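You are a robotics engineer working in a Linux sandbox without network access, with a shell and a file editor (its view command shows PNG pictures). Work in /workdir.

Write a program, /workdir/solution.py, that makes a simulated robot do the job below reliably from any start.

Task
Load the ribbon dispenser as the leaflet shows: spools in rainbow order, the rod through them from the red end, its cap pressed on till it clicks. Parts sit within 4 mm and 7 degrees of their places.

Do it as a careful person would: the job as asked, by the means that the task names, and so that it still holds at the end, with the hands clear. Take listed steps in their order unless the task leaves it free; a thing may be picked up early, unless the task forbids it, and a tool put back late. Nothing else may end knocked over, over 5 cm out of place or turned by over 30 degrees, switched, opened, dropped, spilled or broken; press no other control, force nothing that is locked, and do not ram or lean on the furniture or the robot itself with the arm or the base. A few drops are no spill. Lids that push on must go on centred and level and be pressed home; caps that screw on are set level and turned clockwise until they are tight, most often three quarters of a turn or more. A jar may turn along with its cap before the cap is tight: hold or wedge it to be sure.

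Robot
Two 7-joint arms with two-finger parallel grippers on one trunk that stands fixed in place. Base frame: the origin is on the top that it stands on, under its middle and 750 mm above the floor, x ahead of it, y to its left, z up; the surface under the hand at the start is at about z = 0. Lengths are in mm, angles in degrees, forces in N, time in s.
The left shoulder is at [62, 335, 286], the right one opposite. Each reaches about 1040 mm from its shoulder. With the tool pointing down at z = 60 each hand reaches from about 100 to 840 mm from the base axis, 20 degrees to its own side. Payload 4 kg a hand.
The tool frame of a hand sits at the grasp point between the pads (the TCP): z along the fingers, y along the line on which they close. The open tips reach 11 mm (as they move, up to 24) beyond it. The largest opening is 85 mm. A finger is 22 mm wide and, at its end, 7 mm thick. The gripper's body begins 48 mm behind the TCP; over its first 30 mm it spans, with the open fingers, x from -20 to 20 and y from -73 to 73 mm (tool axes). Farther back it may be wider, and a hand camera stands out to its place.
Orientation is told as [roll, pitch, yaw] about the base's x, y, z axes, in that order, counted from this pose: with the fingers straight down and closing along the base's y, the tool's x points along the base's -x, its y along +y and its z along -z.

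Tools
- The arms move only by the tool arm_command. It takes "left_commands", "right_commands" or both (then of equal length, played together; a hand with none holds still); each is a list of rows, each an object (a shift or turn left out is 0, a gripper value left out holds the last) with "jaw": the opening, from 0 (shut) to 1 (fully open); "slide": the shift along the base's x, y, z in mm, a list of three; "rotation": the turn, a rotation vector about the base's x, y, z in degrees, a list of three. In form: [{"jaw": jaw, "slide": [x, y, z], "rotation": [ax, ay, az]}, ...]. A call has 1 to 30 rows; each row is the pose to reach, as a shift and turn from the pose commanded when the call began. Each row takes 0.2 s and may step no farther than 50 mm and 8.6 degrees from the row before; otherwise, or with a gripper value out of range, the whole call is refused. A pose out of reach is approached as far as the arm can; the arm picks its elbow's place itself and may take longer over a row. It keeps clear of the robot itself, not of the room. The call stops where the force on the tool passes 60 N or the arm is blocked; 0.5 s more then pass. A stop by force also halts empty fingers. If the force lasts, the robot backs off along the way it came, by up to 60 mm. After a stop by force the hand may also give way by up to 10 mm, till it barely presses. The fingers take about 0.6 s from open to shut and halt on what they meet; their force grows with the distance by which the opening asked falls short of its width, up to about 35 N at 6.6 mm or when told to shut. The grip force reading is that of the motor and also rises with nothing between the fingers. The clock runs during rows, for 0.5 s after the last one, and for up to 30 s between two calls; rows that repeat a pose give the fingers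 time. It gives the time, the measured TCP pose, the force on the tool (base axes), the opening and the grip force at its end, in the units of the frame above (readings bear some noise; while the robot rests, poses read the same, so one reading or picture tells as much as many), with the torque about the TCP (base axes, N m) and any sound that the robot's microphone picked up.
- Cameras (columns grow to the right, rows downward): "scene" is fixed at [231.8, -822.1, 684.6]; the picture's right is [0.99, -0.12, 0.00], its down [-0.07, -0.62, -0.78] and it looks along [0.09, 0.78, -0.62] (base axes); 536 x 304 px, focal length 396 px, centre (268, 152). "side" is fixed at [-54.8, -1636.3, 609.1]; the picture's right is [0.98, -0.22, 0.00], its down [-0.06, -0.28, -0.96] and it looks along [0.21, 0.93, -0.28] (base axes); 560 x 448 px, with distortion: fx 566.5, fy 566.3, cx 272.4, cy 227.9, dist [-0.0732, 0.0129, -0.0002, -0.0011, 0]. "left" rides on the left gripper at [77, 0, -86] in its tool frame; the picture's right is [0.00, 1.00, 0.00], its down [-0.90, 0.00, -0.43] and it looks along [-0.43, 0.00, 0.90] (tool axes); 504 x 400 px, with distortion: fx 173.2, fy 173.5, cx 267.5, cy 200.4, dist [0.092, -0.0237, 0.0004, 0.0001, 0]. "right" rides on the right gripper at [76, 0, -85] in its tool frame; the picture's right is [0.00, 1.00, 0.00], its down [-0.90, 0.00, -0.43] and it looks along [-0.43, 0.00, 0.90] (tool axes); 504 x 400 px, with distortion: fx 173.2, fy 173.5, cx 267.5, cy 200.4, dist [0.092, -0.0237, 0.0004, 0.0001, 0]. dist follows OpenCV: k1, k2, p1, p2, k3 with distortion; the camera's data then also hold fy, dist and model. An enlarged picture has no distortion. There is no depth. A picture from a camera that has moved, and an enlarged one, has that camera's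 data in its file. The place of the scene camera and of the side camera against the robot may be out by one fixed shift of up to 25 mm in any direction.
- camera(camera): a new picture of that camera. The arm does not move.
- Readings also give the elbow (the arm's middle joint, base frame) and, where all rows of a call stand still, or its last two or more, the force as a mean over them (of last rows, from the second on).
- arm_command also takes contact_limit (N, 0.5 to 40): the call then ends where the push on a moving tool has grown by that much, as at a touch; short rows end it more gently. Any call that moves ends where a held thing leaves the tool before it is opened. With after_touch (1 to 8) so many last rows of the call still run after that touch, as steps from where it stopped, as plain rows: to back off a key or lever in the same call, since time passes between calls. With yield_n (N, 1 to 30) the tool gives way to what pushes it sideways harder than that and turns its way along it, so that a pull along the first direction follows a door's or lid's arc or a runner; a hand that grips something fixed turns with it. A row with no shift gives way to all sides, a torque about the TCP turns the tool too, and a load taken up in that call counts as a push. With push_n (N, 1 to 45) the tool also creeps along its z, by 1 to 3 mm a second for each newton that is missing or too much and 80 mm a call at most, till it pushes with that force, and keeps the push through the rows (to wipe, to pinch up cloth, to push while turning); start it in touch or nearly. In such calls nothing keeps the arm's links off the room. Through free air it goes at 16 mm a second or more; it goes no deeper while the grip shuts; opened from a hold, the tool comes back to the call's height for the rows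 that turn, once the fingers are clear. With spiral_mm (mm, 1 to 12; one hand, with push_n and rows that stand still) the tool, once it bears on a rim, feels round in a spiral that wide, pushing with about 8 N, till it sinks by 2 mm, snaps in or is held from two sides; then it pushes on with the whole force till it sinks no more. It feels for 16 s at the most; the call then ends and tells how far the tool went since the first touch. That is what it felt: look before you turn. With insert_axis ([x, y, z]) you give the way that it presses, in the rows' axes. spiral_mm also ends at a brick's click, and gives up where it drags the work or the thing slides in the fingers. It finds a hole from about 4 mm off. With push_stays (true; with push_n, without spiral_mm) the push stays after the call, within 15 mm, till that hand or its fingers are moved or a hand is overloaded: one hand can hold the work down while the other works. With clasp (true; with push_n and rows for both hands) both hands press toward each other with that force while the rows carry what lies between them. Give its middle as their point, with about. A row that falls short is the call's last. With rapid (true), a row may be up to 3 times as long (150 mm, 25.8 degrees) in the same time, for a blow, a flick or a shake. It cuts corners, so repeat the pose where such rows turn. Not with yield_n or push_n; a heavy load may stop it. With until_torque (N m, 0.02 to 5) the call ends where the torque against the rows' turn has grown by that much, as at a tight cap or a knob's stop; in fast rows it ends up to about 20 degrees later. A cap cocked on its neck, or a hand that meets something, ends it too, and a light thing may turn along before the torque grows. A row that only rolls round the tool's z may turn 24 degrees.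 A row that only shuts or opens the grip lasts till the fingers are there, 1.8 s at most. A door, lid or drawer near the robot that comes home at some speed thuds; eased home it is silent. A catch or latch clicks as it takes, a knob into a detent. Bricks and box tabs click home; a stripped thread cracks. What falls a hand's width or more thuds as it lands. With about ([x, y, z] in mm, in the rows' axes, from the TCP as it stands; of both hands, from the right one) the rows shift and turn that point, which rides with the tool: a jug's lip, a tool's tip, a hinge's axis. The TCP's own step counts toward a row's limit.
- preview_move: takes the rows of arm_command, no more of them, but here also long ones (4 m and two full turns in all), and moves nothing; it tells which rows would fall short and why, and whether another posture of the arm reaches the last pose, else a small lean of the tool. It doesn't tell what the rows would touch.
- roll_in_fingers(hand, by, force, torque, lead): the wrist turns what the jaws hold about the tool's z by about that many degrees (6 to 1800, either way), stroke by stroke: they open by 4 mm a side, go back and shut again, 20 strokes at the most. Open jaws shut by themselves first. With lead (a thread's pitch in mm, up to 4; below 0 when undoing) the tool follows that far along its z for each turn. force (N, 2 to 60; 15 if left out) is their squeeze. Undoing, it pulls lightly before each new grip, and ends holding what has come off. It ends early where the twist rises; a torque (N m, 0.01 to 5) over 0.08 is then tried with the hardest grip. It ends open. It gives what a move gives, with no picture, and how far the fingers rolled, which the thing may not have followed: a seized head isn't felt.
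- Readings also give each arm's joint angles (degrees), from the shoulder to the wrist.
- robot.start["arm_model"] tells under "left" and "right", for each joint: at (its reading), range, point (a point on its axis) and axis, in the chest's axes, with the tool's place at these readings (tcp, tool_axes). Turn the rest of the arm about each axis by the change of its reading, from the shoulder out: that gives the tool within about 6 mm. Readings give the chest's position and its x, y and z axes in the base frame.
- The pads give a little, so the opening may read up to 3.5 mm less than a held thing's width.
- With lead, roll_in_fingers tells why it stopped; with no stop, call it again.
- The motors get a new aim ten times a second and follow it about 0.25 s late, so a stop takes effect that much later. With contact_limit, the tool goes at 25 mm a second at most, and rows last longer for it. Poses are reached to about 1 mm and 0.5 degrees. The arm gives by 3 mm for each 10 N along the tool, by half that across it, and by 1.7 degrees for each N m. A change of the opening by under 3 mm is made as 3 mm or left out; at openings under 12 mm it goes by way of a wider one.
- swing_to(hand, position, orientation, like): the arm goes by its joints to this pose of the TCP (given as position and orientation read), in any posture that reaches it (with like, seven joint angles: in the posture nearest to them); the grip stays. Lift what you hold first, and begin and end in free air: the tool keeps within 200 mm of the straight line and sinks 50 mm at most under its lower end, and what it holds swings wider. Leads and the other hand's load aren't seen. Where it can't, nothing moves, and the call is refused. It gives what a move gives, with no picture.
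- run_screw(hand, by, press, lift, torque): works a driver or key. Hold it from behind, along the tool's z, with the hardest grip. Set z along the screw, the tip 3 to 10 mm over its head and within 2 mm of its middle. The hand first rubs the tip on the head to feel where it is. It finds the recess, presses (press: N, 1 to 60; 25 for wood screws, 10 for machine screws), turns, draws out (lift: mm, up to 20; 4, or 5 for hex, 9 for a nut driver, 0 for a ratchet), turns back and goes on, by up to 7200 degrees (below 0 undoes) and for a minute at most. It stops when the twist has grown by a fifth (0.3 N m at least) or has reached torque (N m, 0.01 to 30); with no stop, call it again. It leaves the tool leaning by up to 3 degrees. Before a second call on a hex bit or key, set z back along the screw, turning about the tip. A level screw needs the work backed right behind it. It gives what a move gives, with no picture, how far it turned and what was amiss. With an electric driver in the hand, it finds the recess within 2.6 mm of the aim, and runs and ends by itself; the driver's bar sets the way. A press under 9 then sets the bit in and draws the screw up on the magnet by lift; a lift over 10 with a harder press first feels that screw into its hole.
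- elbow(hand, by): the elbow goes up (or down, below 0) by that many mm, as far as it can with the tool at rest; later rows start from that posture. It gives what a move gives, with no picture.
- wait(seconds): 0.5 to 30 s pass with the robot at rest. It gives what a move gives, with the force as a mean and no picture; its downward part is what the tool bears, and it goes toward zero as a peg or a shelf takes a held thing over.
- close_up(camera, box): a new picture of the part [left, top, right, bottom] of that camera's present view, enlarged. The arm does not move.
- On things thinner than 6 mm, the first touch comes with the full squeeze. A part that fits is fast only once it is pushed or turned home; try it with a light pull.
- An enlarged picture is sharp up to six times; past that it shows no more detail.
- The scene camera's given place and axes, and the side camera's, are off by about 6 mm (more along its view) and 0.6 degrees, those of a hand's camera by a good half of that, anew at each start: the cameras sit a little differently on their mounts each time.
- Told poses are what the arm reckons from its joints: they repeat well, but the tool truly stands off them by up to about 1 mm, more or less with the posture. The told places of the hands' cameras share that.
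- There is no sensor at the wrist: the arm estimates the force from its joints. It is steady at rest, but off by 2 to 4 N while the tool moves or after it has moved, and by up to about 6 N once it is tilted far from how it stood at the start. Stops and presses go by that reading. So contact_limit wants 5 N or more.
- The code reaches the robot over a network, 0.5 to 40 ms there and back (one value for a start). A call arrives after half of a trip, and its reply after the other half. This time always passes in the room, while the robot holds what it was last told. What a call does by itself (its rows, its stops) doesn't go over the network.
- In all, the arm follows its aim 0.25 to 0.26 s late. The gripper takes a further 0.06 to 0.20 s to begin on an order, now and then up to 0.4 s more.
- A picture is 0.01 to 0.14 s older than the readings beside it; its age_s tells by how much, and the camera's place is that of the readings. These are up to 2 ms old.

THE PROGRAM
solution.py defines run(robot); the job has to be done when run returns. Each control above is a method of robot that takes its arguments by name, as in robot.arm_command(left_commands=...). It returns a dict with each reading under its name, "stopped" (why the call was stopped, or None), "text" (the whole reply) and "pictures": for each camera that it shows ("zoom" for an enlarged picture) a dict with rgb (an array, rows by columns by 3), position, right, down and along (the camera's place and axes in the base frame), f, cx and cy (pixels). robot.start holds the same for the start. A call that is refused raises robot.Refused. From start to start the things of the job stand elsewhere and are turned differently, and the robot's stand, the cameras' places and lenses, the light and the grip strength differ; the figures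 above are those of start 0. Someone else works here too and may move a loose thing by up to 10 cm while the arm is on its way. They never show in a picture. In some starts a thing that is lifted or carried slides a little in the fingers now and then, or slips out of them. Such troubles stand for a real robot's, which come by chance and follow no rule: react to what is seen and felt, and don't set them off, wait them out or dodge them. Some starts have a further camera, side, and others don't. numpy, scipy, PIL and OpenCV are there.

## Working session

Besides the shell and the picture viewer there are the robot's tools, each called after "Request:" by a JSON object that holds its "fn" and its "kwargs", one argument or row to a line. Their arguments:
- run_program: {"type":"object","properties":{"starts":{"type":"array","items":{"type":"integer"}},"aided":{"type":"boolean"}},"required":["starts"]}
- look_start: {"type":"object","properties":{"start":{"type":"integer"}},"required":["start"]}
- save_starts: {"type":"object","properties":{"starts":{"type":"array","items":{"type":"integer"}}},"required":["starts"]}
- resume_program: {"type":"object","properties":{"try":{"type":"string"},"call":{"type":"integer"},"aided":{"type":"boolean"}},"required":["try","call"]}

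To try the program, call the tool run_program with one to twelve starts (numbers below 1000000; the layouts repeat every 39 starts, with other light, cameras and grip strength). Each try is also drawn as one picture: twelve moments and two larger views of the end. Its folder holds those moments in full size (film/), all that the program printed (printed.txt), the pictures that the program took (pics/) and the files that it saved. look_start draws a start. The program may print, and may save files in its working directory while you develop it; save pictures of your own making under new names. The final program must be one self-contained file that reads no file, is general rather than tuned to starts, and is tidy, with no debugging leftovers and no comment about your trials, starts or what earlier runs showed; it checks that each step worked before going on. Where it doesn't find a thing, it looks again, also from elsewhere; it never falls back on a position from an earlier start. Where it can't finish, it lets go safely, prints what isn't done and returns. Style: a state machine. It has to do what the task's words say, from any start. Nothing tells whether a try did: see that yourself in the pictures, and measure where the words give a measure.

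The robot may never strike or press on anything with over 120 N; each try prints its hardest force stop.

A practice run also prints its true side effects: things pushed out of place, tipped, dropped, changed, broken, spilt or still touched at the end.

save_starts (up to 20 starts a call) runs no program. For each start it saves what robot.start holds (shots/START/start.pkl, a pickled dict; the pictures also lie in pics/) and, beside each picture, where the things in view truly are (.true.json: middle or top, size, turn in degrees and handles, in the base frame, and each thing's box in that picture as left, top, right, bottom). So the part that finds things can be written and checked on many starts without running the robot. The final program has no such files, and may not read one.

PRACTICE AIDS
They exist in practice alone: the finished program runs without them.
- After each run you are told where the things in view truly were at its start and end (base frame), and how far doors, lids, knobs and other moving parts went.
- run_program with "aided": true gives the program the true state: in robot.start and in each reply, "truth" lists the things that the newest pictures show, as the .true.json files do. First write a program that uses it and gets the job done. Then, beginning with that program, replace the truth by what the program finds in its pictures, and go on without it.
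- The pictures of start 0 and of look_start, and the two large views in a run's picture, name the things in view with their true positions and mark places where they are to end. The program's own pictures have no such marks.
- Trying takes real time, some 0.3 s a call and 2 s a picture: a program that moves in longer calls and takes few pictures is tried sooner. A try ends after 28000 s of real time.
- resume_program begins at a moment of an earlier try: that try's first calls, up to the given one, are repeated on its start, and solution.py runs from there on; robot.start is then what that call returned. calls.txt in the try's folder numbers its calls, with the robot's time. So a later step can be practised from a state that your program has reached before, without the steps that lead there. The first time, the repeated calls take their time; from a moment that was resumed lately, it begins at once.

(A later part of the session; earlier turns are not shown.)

View /workdir/tmp/m.png

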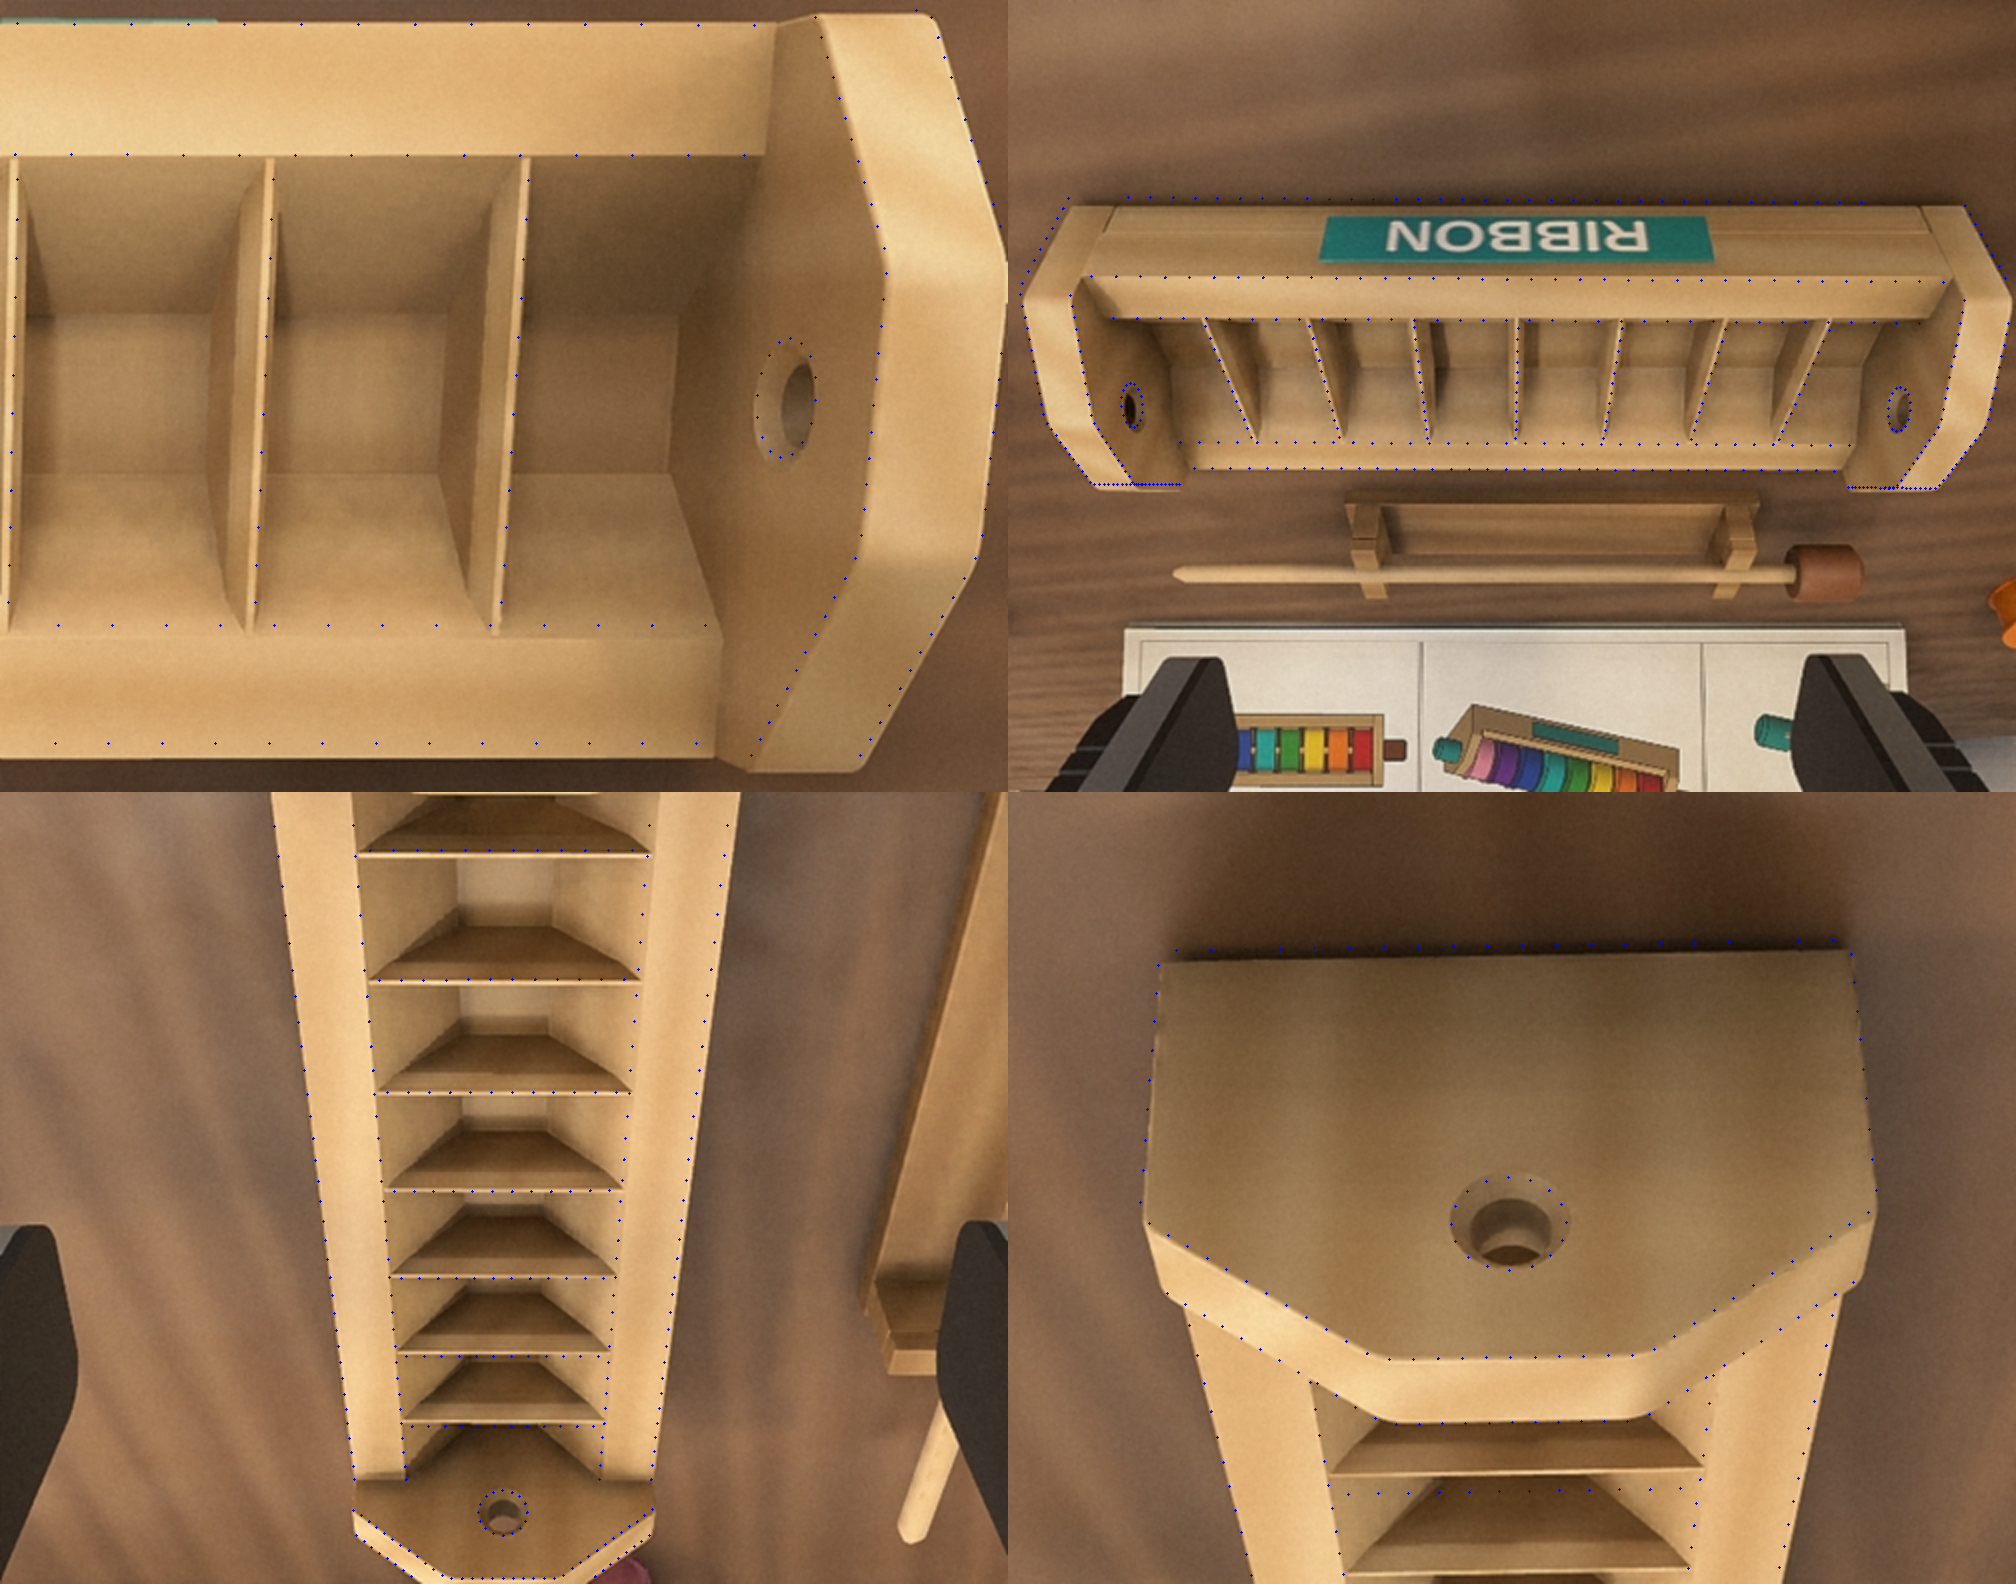

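```bash
cd /workdir; ls -la . src; cat src/a_shapes.py
```

```text
.:
total 84
drwxr-xr-x  8 agent agent 4096 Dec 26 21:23 .
drwxr-xr-x 22 root  root  4096 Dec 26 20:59 ..
-rw-r--r--  1 agent agent  644 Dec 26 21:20 dev.py
-rw-r--r--  1 agent agent 3287 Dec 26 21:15 kin0.py
-rw-r--r--  1 agent agent 2044 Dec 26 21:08 lib0.py
-rw-r--r--  1 agent agent  338 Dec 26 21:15 ml.py
-rw-r--r--  1 agent agent  809 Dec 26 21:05 mont.py
-rw-r--r--  1 agent agent  439 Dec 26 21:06 mp.py
drwxr-xr-x  2 agent agent 4096 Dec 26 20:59 pics
drwxr-xr-x  7 agent agent 4096 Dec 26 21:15 runs
drwxr-xr-x 41 agent agent 4096 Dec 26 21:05 shots
-rw-r--r--  1 agent agent 8127 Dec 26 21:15 solution.py
drwxr-xr-x  2 agent agent 4096 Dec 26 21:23 src
drwxr-xr-x  3 agent agent 4096 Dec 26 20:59 start0
-rw-r--r--  1 agent agent  806 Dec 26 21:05 survey.py
-rw-r--r--  1 agent agent 2328 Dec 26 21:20 t1.py
-rw-r--r--  1 agent agent 1478 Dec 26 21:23 t2.py
drwxr-xr-x  2 agent agent 4096 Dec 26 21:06 tmp
-rw-r--r--  1 agent agent 2799 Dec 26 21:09 tri.py

src:
total 36
drwxr-xr-x 2 agent agent  4096 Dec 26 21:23 .
drwxr-xr-x 8 agent agent  4096 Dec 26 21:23 ..
-rw-r--r-- 1 agent agent  9413 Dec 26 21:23 a_shapes.py
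-rw-r--r-- 1 agent agent 12683 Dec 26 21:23 b_picture.py
"""Loads the ribbon dispenser: eight spools in rainbow order, the rod, then its cap.

The hand cameras find and measure every part by fitting its outline. A planner with
a model of both arms picks the grasps, postures and paths. Job is the state machine.
Lengths are in mm, angles in degrees, poses are 4 x 4 matrices in the base frame.
"""
from collections import Counter, namedtuple
from functools import cached_property, lru_cache
from itertools import product

import cv2
import numpy as np
from scipy.optimize import least_squares
from scipy.sparse.csgraph import dijkstra
from scipy.spatial import ConvexHull
from scipy.spatial.transform import Rotation

RAINBOW = ("red", "orange", "yellow", "green", "teal", "blue", "purple", "pink")
X, Y, Z = np.eye(3)


class Setback(Exception):
    """A step did not work out; the state machine looks again and retries."""


# ------------------------------------------------------------------ geometry

def unit(vectors):
    return vectors / np.maximum(np.linalg.norm(vectors, axis=-1, keepdims=True), 1e-9)


def turn(degrees):
    """The rotation matrix of a rotation vector."""
    return Rotation.from_rotvec(degrees, degrees=True).as_matrix()


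def make_pose(position=(0, 0, 0), rotation=np.eye(3)):
    pose = np.eye(4)
    pose[:3, :3], pose[:3, 3] = rotation, position
    return pose


def aimed(position, axis, hint=X):
    """A pose whose z lies along the axis and whose x is as near the hint as can be."""
    z = unit(np.asarray(axis, float))
    side = np.cross(z, hint)
    y = unit(side if np.linalg.norm(side) > 1e-3 else np.cross(z, np.roll(hint, 1)))
    return make_pose(position, np.column_stack([np.cross(y, z), y, z]))


def shifted(pose, by):
    moved = np.array(pose)
    moved[..., :3, 3] += by
    return moved


def placed(pose, points):
    """Points of a frame, or of a stack of frames, told in the outer frame."""
    return np.asarray(points) @ np.swapaxes(pose[..., :3, :3], -1, -2) + pose[..., None, :3, 3]


def local(pose, points):
    return (np.asarray(points) - pose[:3, 3]) @ pose[:3, :3]


def difference(start, end):
    """The shift and the rotation vector that lead from one pose to another."""
    rotation = Rotation.from_matrix(end[:3, :3] @ start[:3, :3].T)
    return end[:3, 3] - start[:3, 3], rotation.as_rotvec(degrees=True)


def distance(a, b):
    return float(np.linalg.norm(a[:3, 3] - b[:3, 3]))


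def angle(a, b):
    return float(np.degrees(np.arccos(np.clip(unit(a) @ unit(b), -1, 1))))


def circle(radius, z, count=16):
    t = np.linspace(0, 2 * np.pi, count, endpoint=False)
    return np.column_stack([radius * np.cos(t), radius * np.sin(t), np.full(count, z)])


def lattice(xs, ys, zs):
    return np.array(list(product(xs, ys, zs)), float)


def balls(centres, radius):
    centres = np.atleast_2d(centres)
    return np.column_stack([centres, np.full(len(centres), radius)])


def stroke(start, end, spacing=4.0):
    """Points along a straight edge, each followed by the edge's direction."""
    start, end = np.asarray(start, float), np.asarray(end, float)
    count = max(2, int(np.linalg.norm(end - start) / spacing))
    points = start + np.outer((np.arange(count) + 0.5) / count, end - start)
    return np.hstack([points, np.tile(unit(end - start), (count, 1))])


def hoop(radius, z, count):
    """Points along a circular edge, each followed by the edge's direction."""
    points = circle(radius, z, count)
    return np.hstack([points, unit(np.cross(Z, points))])


# -------------------------------------------------------------------- shapes

class Shape:
    """Convex pieces, sharp edges, round sides (r0, z0, r1, z1) and a filling of balls."""

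    def __init__(self, pieces, edges=(), barrels=(), filling=None):
        self.corners = np.vstack(pieces)
        self.planes = [np.unique(ConvexHull(piece).equations.round(4), axis=0) for piece in pieces]
        self.edges, self.barrels, self.filling = list(edges), barrels, filling

    def outline(self, eye):
        """The edges and the silhouette lines for an eye given in the shape's frame."""
        lines = list(self.edges)
        heading, away = np.arctan2(eye[1], eye[0]), np.hypot(eye[0], eye[1])
        for r0, z0, r1, z1 in self.barrels:
            grazing = (r0 + (r1 - r0) * (eye[2] - z0) / (z1 - z0)) / max(away, 1e-6)
            if abs(grazing) < 0.95:
                for t in heading + np.arccos(grazing) * np.array([-1, 1]):
                    out = np.array([np.cos(t), np.sin(t), 0])
                    lines.append(stroke(out * r0 + Z * z0, out * r1 + Z * z1,
                                        np.clip(abs(z1 - z0) / 10, 0.7, 4)))
        return np.vstack(lines)


def drum(*rims):
    return np.vstack([circle(radius, z, 24) for radius, z in rims])


SPOOL_RADIUS, SPOOL_HALF = 25.0, 11.0
SPOOL = Shape([drum((25, -11), (25, 11))],
              [hoop(radius, z, count) for z in (-11, 11)
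               for radius, count in ((25, 48), (11, 32), (6.5, 16))],
              filling=np.vstack([balls(circle(15, z, 8), 11) for z in (-2, 2)]))

# The cap's z points from its opening to its closed top.
CAP_RADIUS, CAP_HALF = 12.0, 12.5
CAP = Shape([drum((12, -12.5), (12, 9.5), (9, 12.5))],
            [hoop(9, 12.5, 32), hoop(12, 9.5, 32), hoop(12, -12.5, 32)],
            [(12, -12.5, 12, 9.5)], balls([[0, 0, -3], [0, 0, 3]], 14))

# The rod's origin is the middle of its knob and its z points to its tip.
KNOB_HALF, ROD_TIP, ROD_REST_HEIGHT = 13.5, 268.5, 28.0
ROD = Shape([drum((9, -13.5), (12, -10.5), (12, 12), (10.5, 13.5)),
             drum((4, 13.5), (4, 263.5), (1.5, ROD_TIP))],
            [hoop(9, -13.5, 20), hoop(10.5, 13.5, 20), hoop(1.5, ROD_TIP, 10)],
            [(12, -10.5, 12, 12), (4, 14, 4, 263.5), (4, 263.5, 1.5, ROD_TIP)],
            np.vstack([balls([0, 0, 0], 15), balls(lattice([0], [0], range(20, 269, 8)), 5)]))
ROD_REST = Shape([lattice((-20, 20), (-20, 20), (25, 200)) - (0, 0, 0)])

# The dispenser's x runs from the red end to the pink end; its label faces -y.
END_OUTSIDE, END_INSIDE, SLOT_PITCH = 120.5, 108.5, 27.5
HOLE_HEIGHT, SEAT_HEIGHT, WALL_HEIGHT = 40.0, 39.0, 32.5
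SLOTS = np.clip((np.arange(8) - 3.5) * SLOT_PITCH, -95.7, 95.7)


def dispenser_shape():
    gable = [(-40, 0), (-40, 38.5), (-14, 57.5), (14, 57.5), (40, 38.5), (40, 0)]
    pieces = [lattice((-END_INSIDE, END_INSIDE), (-39, 39), (0, WALL_HEIGHT))]
    edges = [stroke((x, -25, WALL_HEIGHT), (x, 25, WALL_HEIGHT))
             for x in np.arange(-3, 4) * SLOT_PITCH]
    for side in (-1, 1):
        faces = side * END_INSIDE, side * END_OUTSIDE
        pieces.append(np.array([(x, y, z) for x in faces for y, z in gable], float))
        for x in faces:
            edges += [stroke((x, *a), (x, *b), 2.5) for a, b in zip(gable[1:4], gable[2:5])]
            edges.append(hoop(6.25, x, 16)[:, [2, 0, 1, 5, 3, 4]] + (0, 0, HOLE_HEIGHT, 0, 0, 0))
        edges += [stroke((faces[1], *gable[a]), (faces[1], *gable[b]))
                  for a, b in ((0, 1), (4, 5), (5, 0))]
        edges += [stroke((-END_INSIDE, side * y, z), (END_INSIDE, side * y, z), 6)
                  for y, z in ((25.5, WALL_HEIGHT), (39, WALL_HEIGHT), (39, 0))]
    filling = np.vstack([balls(lattice(np.linspace(-105, 105, 9), (-24, 24), (18,)), 20),
                         balls(lattice(np.linspace(-100, 100, 9), (0,), (40,)), 27)])
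    return Shape(pieces, edges, filling=filling)


DISPENSER = dispenser_shape()

# The leaflet's origin is the middle of its lower edge; it leans back along y.
LEAFLET_HALF, LEAFLET_LEAN, LEAFLET_DEPTH, LEAFLET_HEIGHT = 210, 134, 193, 265
LEAFLET = Shape(
    [np.vstack([lattice((-LEAFLET_HALF, LEAFLET_HALF), (0, LEAFLET_DEPTH), (0,)),
                lattice((-LEAFLET_HALF, LEAFLET_HALF), (LEAFLET_LEAN, LEAFLET_DEPTH),
                        (LEAFLET_HEIGHT,))])],
    [stroke((-LEAFLET_HALF, 0, 0), (LEAFLET_HALF, 0, 0), 8)]
    + [stroke((x, 0, 0), (x, LEAFLET_LEAN, LEAFLET_HEIGHT), 8)
       for x in (-LEAFLET_HALF, LEAFLET_HALF)])

SHAPES = {"dispenser": DISPENSER, "rod": ROD, "rod rest": ROD_REST, "cap": CAP,
          "leaflet": LEAFLET, **dict.fromkeys(RAINBOW, SPOOL)}


class Thing:
    def __init__(self, name, pose):
        self.name, self.shape, self.pose = name, SHAPES[name], pose

    @property
    def position(self):
        return self.pose[:3, 3]

    @property
    def axis(self):
        return self.pose[:3, 2]

    def distances(self, points):
        """A lower bound of each point's distance from the thing, below zero inside it."""
        points = local(self.pose, points)
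        return np.min([(points @ planes[:, :3].T + planes[:, 3]).max(axis=-1)
                       for planes in self.shape.planes], axis=0)

    def hides(self, eye, points, skin=0.4):
        """Which points the thing covers from the eye; its outermost skin does not count."""
        eye, points = local(self.pose, eye), local(self.pose, points)
        hidden = np.zeros(len(points), bool)
        for planes in self.shape.planes:
            height = points @ planes[:, :3].T + planes[:, 3] + skin
            rate = (eye - points) @ planes[:, :3].T
            crossing = -height / np.where(np.abs(rate) < 1e-9, 1e-9, rate)
            enters = np.where(rate < 0, crossing, 0).max(axis=1)
            leaves = np.where(rate >= 0, crossing, 1).min(axis=1)
            hidden |= np.maximum(enters, 0) < np.minimum(leaves, 1)
        return hidden
```

```bash
cd /workdir; cat src/b_picture.py; cat dev.py; cat t2.py; cat kin0.py; cat lib0.py
```

```text
# ------------------------------------------------------------------ pictures

# A colour is told by its chroma (log red/green, log blue/green): the hue, how far
# the hue may stray, the least and greatest strength, and the least brightness.
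Colour = namedtuple("Colour", "hue spread weakest strongest darkest")
COLOURS = {"red": Colour(-8, 17, 0.5, 9, -0.9), "orange": Colour(-55, 13, 0.65, 9, 0.1),
           "yellow": Colour(-86, 13, 0.25, 9, -0.1), "green": Colour(-128, 24, 0.35, 9, -1.2),
           "teal": Colour(182, 22, 0.35, 9, -1.2), "blue": Colour(112, 28, 0.28, 9, -1.2),
           "purple": Colour(50, 20, 0.5, 9, -1.2), "pink": Colour(10, 28, 0.12, 0.55, -0.3)}
TABLE_CHROMA = np.array([0.29, -0.28])


class Lens:
    """What is learnt about one camera: its colour cast and how it sits off its told pose."""

    def __init__(self):
        self.cast, self.table_brightness, self.offset = np.zeros(2), 5.0, np.zeros(6)


class Picture:
    """One picture with its camera's geometry and the robot's balls at that moment."""

    def __init__(self, data, lens, robot_balls):
        self.rgb, self.lens, self.robot_balls = np.asarray(data["rgb"]), lens, robot_balls
        self.size = np.array(self.rgb.shape[1::-1])
        self.focal = np.array([data["f"], data.get("fy", data["f"])], float)
        self.centre = np.array([data["cx"], data["cy"]], float)
        self.bend = np.array(data.get("dist", np.zeros(5)), float)
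        axes = np.column_stack([data["right"], data["down"], data["along"]])
        self.told = make_pose(data["position"], Rotation.from_matrix(axes).as_matrix())
        self.correction = np.eye(4)

    def pose(self, offset=None):
        offset = self.lens.offset if offset is None else offset
        return self.correction @ self.told @ make_pose(offset[:3], turn(offset[3:]))

    @property
    def eye(self):
        return self.pose()[:3, 3]

    def project(self, points, offset=None):
        """Pixels of points; those behind the camera or far out of view go off the picture."""
        seen = local(self.pose(offset), points)
        x, y = (seen[..., i] / np.maximum(seen[..., 2], 1e-6) for i in (0, 1))
        square = np.minimum(x * x + y * y, 3.5)
        k1, k2, p1, p2, k3 = self.bend
        gain = 1 + square * (k1 + square * (k2 + square * k3))
        x, y = np.clip(x, -9, 9), np.clip(y, -9, 9)
        bent = np.stack([x * gain + 2 * p1 * x * y + p2 * (square + 2 * x * x),
                         y * gain + 2 * p2 * x * y + p1 * (square + 2 * y * y)], axis=-1)
        return np.where(seen[..., 2:] > 1, bent * self.focal + self.centre - 0.5, -1e4)

    def rays(self, pixels):
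        bent = (np.atleast_2d(pixels) + 0.5 - self.centre) / self.focal
        flat = cv2.undistortPoints(bent[:, None], np.eye(3), self.bend)[:, 0]
        return unit(np.column_stack([flat, np.ones(len(flat))])) @ self.pose()[:3, :3].T

    def on_level(self, pixels, height):
        rays = self.rays(pixels)
        return self.eye + rays * (height - self.eye[2]) / np.minimum(rays[:, 2:], -1e-3)

    def scale(self, point):
        """Pixels per mm at a point."""
        return self.focal[0] / max(local(self.pose(), point)[2], 30.0)

    @cached_property
    def robot_range(self):
        """For every fourth pixel, how far away the robot is, where it is in view."""
        columns, rows = np.meshgrid(*(np.arange(1.5, n + 2, 4) for n in self.size))
        rays = self.rays(np.column_stack([columns.ravel(), rows.ravel()])).astype(np.float32)
        centres, radii = self.robot_balls[:, :3] - self.eye, self.robot_balls[:, 3]
        away = np.linalg.norm(centres, axis=1)
        apart = away > radii + 25
        along = rays @ centres[apart].T.astype(np.float32)
        hit = along > np.sqrt(away[apart] ** 2 - (radii[apart] + 1.5) ** 2)
        ranges = np.where(hit, along, 1e6).min(axis=1).reshape(rows.shape)
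        return cv2.erode(ranges.astype(np.float32), np.ones((3, 3)))

    def in_frame(self, pixels, border=2):
        return np.all((pixels >= border) & (pixels < self.size - 1 - border), axis=-1)

    def shows(self, points, things=()):
        """Which points lie in view, covered neither by the robot nor by the things."""
        pixels = self.project(points)
        seen = self.in_frame(pixels)
        cells = (pixels[seen] // 4).astype(int)
        seen[seen] = (self.robot_range[cells[:, 1], cells[:, 0]]
                      > np.linalg.norm(points[seen] - self.eye, axis=1))
        for thing in things:
            seen[seen] = ~thing.hides(self.eye, points[seen])
        return seen

    @cached_property
    def logs(self):
        return np.log(cv2.GaussianBlur(self.rgb.astype(np.float32), (0, 0), 0.7) + 8)

    @cached_property
    def tones(self):
        """Per pixel: the two chroma values, and the brightness against the table's."""
        chroma = self.logs[..., ::2] - self.logs[..., 1:2] - self.lens.cast
        brightness = self.logs.max(axis=2) - self.lens.table_brightness
        return np.dstack([chroma, brightness]).astype(np.float32)

    @cached_property
    def shades(self):
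        """The picture in which edges are measured."""
        return np.sqrt(cv2.GaussianBlur(self.rgb.astype(np.float32), (0, 0), 0.7) + 8)

    @cached_property
    def edge_field(self):
        """Per pixel, the direction of the edge as a doubled angle, scaled by its clarity."""
        gx, gy = (cv2.Sobel(self.shades, cv2.CV_32F, *order) / 8 for order in ((1, 0), (0, 1)))
        xx, yy, xy = (gx * gx).sum(axis=2), (gy * gy).sum(axis=2), (gx * gy).sum(axis=2)
        return np.dstack([xx - yy, 2 * xy]) / (xx + yy + 0.3 ** 2)[..., None]

    def sample(self, image, points):
        return lookup(image, self.project(points))

    def balance(self):
        """Learns the lens's colour cast from the table in front of the robot."""
        spots = lattice(range(100, 600, 10), range(-450, 450, 10), (0,))
        logs = self.sample(self.logs, spots[self.shows(spots)])
        chroma = logs[:, ::2] - logs[:, 1:2]
        wood = np.linalg.norm(chroma - TABLE_CHROMA, axis=1) < 0.2
        if wood.sum() > 50:
            self.lens.cast = np.median(chroma[wood], axis=0) - TABLE_CHROMA
            self.lens.table_brightness = np.median(logs[wood].max(axis=1))


def lookup(image, pixels):
    """The image's values at pixels of any array shape, interpolated."""
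    flat = np.asarray(pixels, np.float32).reshape(-1, 2)
    padded = np.zeros((len(flat) // 512 + 1, 512, 2), np.float32)
    padded.reshape(-1, 2)[:len(flat)] = flat
    values = cv2.remap(image, padded, None, cv2.INTER_LINEAR, borderMode=cv2.BORDER_REPLICATE)
    return values.reshape(-1, *image.shape[2:])[:len(flat)].reshape(
        pixels.shape[:-1] + image.shape[2:])


def hue_and_strength(tones):
    return (np.degrees(np.arctan2(tones[..., 1], tones[..., 0])),
            np.hypot(tones[..., 0], tones[..., 1]))


def has_colour(tones, name, shaded=False):
    colour = COLOURS["teal" if name == "cap" else name]
    hue, strength = hue_and_strength(tones)
    match = ((np.abs((hue - colour.hue + 180) % 360 - 180) < colour.spread * (1.3 if shaded else 1))
             & (strength > colour.weakest))
    if shaded:
        return match
    return match & (strength < colour.strongest) & (tones[..., 2] > colour.darkest)


def is_wood(tones):
    hue, strength = hue_and_strength(tones)
    return (hue > -68) & (hue < -28) & (strength > 0.29) & (tones[..., 2] > -1.0)


# ----------------------------------------------------------- fitting outlines

Fit = namedtuple("Fit", "pose quality count")


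def moved_by(pose, twist):
    """The pose shifted and turned about its origin by a twist in base axes."""
    return make_pose(pose[:3, 3] + twist[:3], turn(twist[3:]) @ pose[:3, :3])


def freedoms(shifts=(), turns=()):
    """The twists by which a fit may vary a pose; their sizes are the expected errors."""
    return np.array([[*v, 0, 0, 0] for v in shifts] + [[0, 0, 0, *v] for v in turns], float)


def traced(picture, thing, twists, covers):
    """The thing's visible outline: pixels, edge normals and pixel motion per twist."""
    outline = thing.shape.outline(local(thing.pose, picture.eye))
    points, tangents = placed(thing.pose, outline[:, :3]), outline[:, 3:] @ thing.pose[:3, :3].T
    if covers is None:
        seen = picture.in_frame(picture.project(points)) & ~thing.hides(picture.eye, points)
    else:
        seen = picture.shows(points, [thing, *covers])
    points, tangents = points[seen], tangents[seen]
    pixels = picture.project(points)
    normals = unit(picture.project(points + 0.1 * tangents) - pixels)[:, ::-1] * (-1, 1)
    speeds = twists[:, None, :3] + np.cross(np.radians(twists[:, None, 3:]), points - thing.position)
    return pixels, normals, (picture.project(points + 0.01 * speeds) - pixels) / 0.01


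def best_twist(pictures, traces, freedom_count):
    """Searches, from coarse to fine, for the mix of twists that lays the outline on edges."""
    rng = np.random.default_rng(0)
    mixes = rng.uniform(-1, 1, (1200, freedom_count))
    mixes[0] = 0
    for spread in (0.14, 0.07, 0.035, 0.02):
        scores = np.zeros(len(mixes))
        for picture, (pixels, normals, motion) in zip(pictures, traces):
            if len(pixels):
                few = slice(None, None, len(pixels) // 200 + 1)
                blur = max(0.6, 0.6 * spread * np.linalg.norm(motion, axis=2).mean(axis=1).max())
                field = cv2.GaussianBlur(picture.edge_field, (0, 0), blur)
                nx, ny = normals[few].T
                found = lookup(field, pixels[few] + np.tensordot(mixes, motion[:, few], 1))
                scores += (found[..., 0] * (nx * nx - ny * ny) + found[..., 1] * 2 * nx * ny).sum(1)
        best = mixes[np.argsort(-scores)[:20]]
        mixes = np.vstack([best, np.repeat(best, 20, 0) + rng.normal(0, spread, (400, freedom_count))])
    return best[0]


def edge_offsets(picture, pixels, normals, reach):
    """How far along each normal the nearest clear edge lies, and how clear it is."""
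    steps = np.linspace(-2 * reach, 2 * reach, 33)
    line = pixels[:, None] + steps[:, None] * normals[:, None]
    profile = sum(lookup(picture.shades, line + k * normals[:, None, ::-1] * (-1, 1))
                  for k in (-1, 0, 1)) / 3
    slope = np.linalg.norm(np.gradient(profile, steps, axis=1), axis=2)
    slope = cv2.GaussianBlur(slope, (7, 1), 0.5 / (steps[1] - steps[0]))
    before, at, after = slope[:, :-2], slope[:, 1:-1], slope[:, 2:]
    clarity = np.where((at >= before) & (at > after), at ** 2 / (at ** 2 + 0.25 ** 2), 0)
    best = np.arange(len(pixels)), (clarity * np.sqrt(at)
                                    * np.exp(-(steps[1:-1] / reach) ** 2)).argmax(axis=1)
    vertex = (after - before)[best] / np.maximum(2 * (2 * at - before - after)[best], 1e-6)
    return steps[1:-1][best[1]] + np.clip(vertex, -1, 1) * (steps[1] - steps[0]), clarity[best]


def fit_outline(pictures, name, pose, twists, covers=(), search=True):
    """Fits a thing's outline to the pictures' edges.

    Covers are the things that may hide it; None means that it is in the camera's own
    fingers. The quality is the share of the outline that lies on a clear edge.
    """
    thing, total = Thing(name, pose), np.zeros(len(twists))
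    if search:
        traces = [traced(picture, thing, twists, covers) for picture in pictures]
        total = best_twist(pictures, traces, len(twists))
    for width in (1.6, 1.2, 0.9, 0.7, 0.7):
        thing.pose = moved_by(pose, total @ twists)
        rows, misses, weights = [], [], []
        for picture in pictures:
            pixels, normals, motion = traced(picture, thing, twists, covers)
            if len(pixels):
                reach = width * max(1.4, picture.scale(thing.position) * 0.8)
                offsets, clarity = edge_offsets(picture, pixels, normals, reach)
                rows.append((motion * normals).sum(axis=2).T / reach)
                misses.append(offsets / reach)
                weights.append(clarity)
        if sum(map(len, rows)) < 15:
            return Fit(pose, 0.0, 0)
        rows, misses, weights = np.vstack(rows), np.concatenate(misses), np.concatenate(weights)
        step = np.zeros(len(twists))
        for _ in range(4):
            trust = weights / (1 + ((misses - rows @ step) / 0.5) ** 2) ** 2
            step = np.linalg.solve((rows.T * trust) @ rows + np.eye(len(step)),
                                   (rows.T * trust) @ misses - total)
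        total = total + step
    on_edge = (weights > 0.3) & (np.abs(misses - rows @ step) < 1)
    return Fit(moved_by(pose, total @ twists), float(on_edge.mean()), len(misses))


import json,pickle,glob,numpy as np,cv2
from mont import mont,save
np.set_printoptions(precision=2,suppress=True,linewidth=170)
def start(s): return pickle.load(open(f'shots/{s}/start.pkl','rb'))
def truth(s):
    th={}
    for f in glob.glob(f'shots/{s}/pics/*.true.json'):
        for t in json.load(open(f))['things']: th[t['name'].replace(' spool','')]=t
    if 'rod rest' not in th:
        r=th['wooden rod']; a=np.radians(th['leaflet']['yaw']); th['rod rest']=dict(centre=list(np.array(r['centre'])-15*np.array([np.cos(a),np.sin(a),0])),yaw=th['leaflet']['yaw'])
    return th
COL='red orange yellow green teal blue purple pink'.split()
from dev import *
exec(open('src/a_shapes.py').read()+open('src/b_picture.py').read())
import time
def draw(pic,th,covers=(),k=2):
    im=cv2.resize(pic.rgb,None,fx=k,fy=k,interpolation=cv2.INTER_CUBIC)
    for t in th:
        for u in traced(pic,t,freedoms([X]),covers)[0]: cv2.circle(im,tuple(np.round(((u+.5)*k-.5)*8).astype(int)),8,(0,0,255),-1,shift=3)
    return im
if __name__=='__main__':
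    L=pickle.load(open('runs/005_start23/log.pkl','rb')); lens=Lens(); lens.offset=np.array([-2.06,-1.2,2.83,.4,.21,.07])
    far=np.array([[0,0,5000,1.]])
    P=[Picture(l[3],lens,far) for l in L]
    ims=[]
    for i in range(13):
        t=time.time(); f=fit_outline([P[i]],'dispenser',make_pose([290,-4,0],turn([0,0,-87])),freedoms([12*X,12*Y,2*Z],[5*Z]))
        print(i,f.pose[:3,3],np.degrees(np.arctan2(f.pose[1,0],f.pose[0,0])).round(2),round(f.quality,2),f.count,round(time.time()-t,2))
        if i in(3,1,11,10): ims.append(draw(P[i],[Thing('dispenser',f.pose)]))
    save('tmp/m.png',mont(ims,2))
    for i in (15,16):
        f=fit_outline([P[i]],'pink',make_pose([308,-215,11]),freedoms([6*X,6*Y,4*Z],[5*X,5*Y])); print(f.pose[:3,3],f.pose[:3,2],f.quality)
    for i in (17,18):
        f=fit_outline([P[i]],'cap',make_pose([238,-244,12.5]),freedoms([6*X,6*Y,4*Z],[5*X,5*Y])); print(f.pose[:3,3],f.pose[:3,2],f.quality)
    f=fit_outline([P[13],P[14],P[3]],'rod',aimed([399,131,28],-Y),freedoms([6*X,6*Y,4*Z],[2*X,2*Z])); print(f.pose[:3,3],f.pose[:3,2],f.quality)
import numpy as np
from scipy.spatial.transform import Rotation as Rot
R0=np.diag([-1.,1,-1])
class Chain:
    def __init__(s,model,chest,axes):
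        A=np.array(axes,float).T; c=np.array(chest,float)
        s.at=np.array(model['at']); s.lo,s.hi=np.array(model['range']).T
        s.pt=np.array(model['point'])@A.T+c
        ax=np.array(model['axis'])@A.T; s.ax=ax/np.linalg.norm(ax,axis=1)[:,None]
        s.tcp=A@np.array(model['tcp'])+c
        s.M=Rot.from_matrix(A@np.array(model['tool_axes']).T).as_matrix()
        s.K=np.array([[[0,-a[2],a[1]],[a[2],0,-a[0]],[-a[1],a[0],0]] for a in s.ax]); s.K2=s.K@s.K
    def fk(s,q):
        q=np.atleast_2d(q); n=len(q); d=np.radians(q-s.at)
        R=np.broadcast_to(np.eye(3),(n,3,3)); P=np.empty((n,7,3)); X=np.empty((n,7,3)); p=np.broadcast_to(s.pt[0],(n,3))
        for j in range(7):
            P[:,j]=p; X[:,j]=R@s.ax[j]
            R=R@(np.eye(3)+np.sin(d[:,j])[:,None,None]*s.K[j]+(1-np.cos(d[:,j]))[:,None,None]*s.K2[j])
            p=p+R@((s.pt[j+1] if j<6 else s.tcp)-s.pt[j])
        return p,R@s.M,P,X
    def ik(s,p,M,q,iters=30):
        q=np.array(q,float)
        for it in range(iters):
            t,R,P,X=s.fk(q)
            e=np.concatenate([(p-t)/300,Rot.from_matrix(M@R.transpose(0,2,1)).as_rotvec()],1)
            J=np.concatenate([np.cross(X,t[:,None]-P)/300,X],2)
            dq=(J@np.linalg.solve(J.transpose(0,2,1)@J+1e-3*np.eye(6),e[...,None]))[...,0]
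            dq*=np.minimum(1,.6/np.abs(dq).max(1,keepdims=True).clip(1e-9))
            q=q+np.degrees(dq); q=np.clip((q+180)%360-180,s.lo+3,s.hi-3)
        t,R,P,X=s.fk(q)
        ok=(np.linalg.norm(p-t,axis=1)<.5)&(Rot.from_matrix(M@R.transpose(0,2,1)).magnitude()<.005)
        return q,ok,P
class X(R):
    def __init__(s,robot):
        super().__init__(robot); st=robot.start; s.rng=np.random.default_rng(0); s.log=[]
        s.C={h:Chain(st['arm_model'][h],st['chest position'],st['chest axes']) for h in('left','right')}
    def sw(s,h,p,o):
        c=s.C[h]; M=Rot.from_euler('xyz',o,degrees=True).as_matrix()@R0; q0=np.array(s.last[h+'_joint angles'])
        q,ok,P=c.ik(np.array(p,float),M,q0+s.rng.normal(0,50,(300,7)))
        cost=-P[:,3,2]+0.5*np.abs(q-q0).max(1)+1e4*~ok+3*np.maximum(0,np.abs(P[:,3,1])-380)+5*np.maximum(0,np.maximum(c.lo+15-q,q-c.hi+15)).sum(1); like=q[np.argmin(cost)]
        try: s.last=s.r.swing_to(hand=h,position=list(map(float,p)),orientation=list(map(float,o)),like=like.tolist())
        except s.r.Refused as e: print('refused',e); s.go(h,p,o); return
        s.cmd[h]=s.pose(h)
        if s.last['stopped']: print(s.last['stopped'])
    def say(s,h,tag,name=None):
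        L=s.last; extra=[l for l in L['text'].split('\n') if not l.startswith(('left_','right_','chest','time_s','left joints','right joints'))]
        print(tag,L['time_s'],L[h+'_position'],L[h+'_orientation'],'F',L[h+'_force'],'gap',L[h+'_finger_gap'],L[h+'_finger_force'],extra)
    def shot(s,h,P,half,names=()):
        o=s.zoomat(h,P,half); s.log.append((h,s.pose(h)[0],s.pose(h)[1].as_matrix(),o['pictures']['zoom']))
        for t in o.get('truth',[]):
            if any(n in t['name'] for n in names): print('   truth',t['name'],t['centre'],t['yaw'],t['tilt'])
def TM(o): return Rot.from_euler('xyz',o,degrees=True).as_matrix()@R0
import numpy as np, cv2
from scipy.spatial.transform import Rotation as Rot
R0=np.diag([-1.,1,-1])
class R:
    def __init__(s,robot):
        s.r=robot; s.last=robot.start
        s.cmd={h:s.pose(h) for h in('left','right')}
    def pose(s,h):
        return np.array(s.last[h+'_position'],float), Rot.from_euler('xyz',s.last[h+'_orientation'],degrees=True)
    def go(s,h,p,rot=None,jaw=None,step=40,astep=8,hold=0,**kw):
        p0,r0=s.cmd[h]
        p=np.array(p,float)
        if rot is None: rot=r0
        elif not isinstance(rot,Rot): rot=Rot.from_euler('xyz',rot,degrees=True)
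        dv=(rot*r0.inv()).as_rotvec(degrees=True); dp=p-p0
        n=max(1,int(np.ceil(max(np.linalg.norm(dp)/step,np.linalg.norm(dv)/astep))))
        done=0
        while done<n:
            k=min(30-hold,n-done)
            rows=[dict(slide=(dp*(i+1)/n).tolist(),rotation=(dv*(i+1)/n).tolist()) for i in range(k)]
            rows+=[dict(rows[-1]) for _ in range(hold)]
            if jaw is not None:
                for r in rows: r['jaw']=jaw
            s.last=s.r.arm_command(**{h+'_commands':rows},**kw)
            done+=k
            if s.last['stopped']: 
                print('STOP',s.last['stopped']); s.cmd[h]=s.pose(h); return s.last
        s.cmd[h]=(p,rot)
        return s.last
    def zoom(s,cam,box):
        return s.r.close_up(camera=cam,box=list(box))
    def cam(s,h):
        p,r=s.pose(h); M=r.as_matrix()@R0
        return p+M@np.array([76.5,0,-86]), M@np.array([[0,1,0],[-.903,0,-.429],[-.429,0,.903]]).T
    def zoomat(s,h,P,half):
        c,M=s.cam(h); q=M.T@(np.array(P,float)-c)
        u=267.5+173.2*q[0]/q[2]; v=200.4+173.5*q[1]/q[2]; w=max(half*173.2/q[2],42)
        return s.zoom(h,[max(0,u-w),max(0,v-w*.79),min(504,u+w),min(400,v+w*.79)])
    def view(s,h,P,dist,pitch,yaw,off=-8):
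        r=Rot.from_euler('xyz',[0,pitch,yaw],degrees=True); M=r.as_matrix()@R0
        a=np.radians(25.4+off)
        c=np.array(P,float)-dist*(M@np.array([-np.sin(a),0,np.cos(a)]))
        return s.go(h,c-M@np.array([76.5,0,-86]),r)
```

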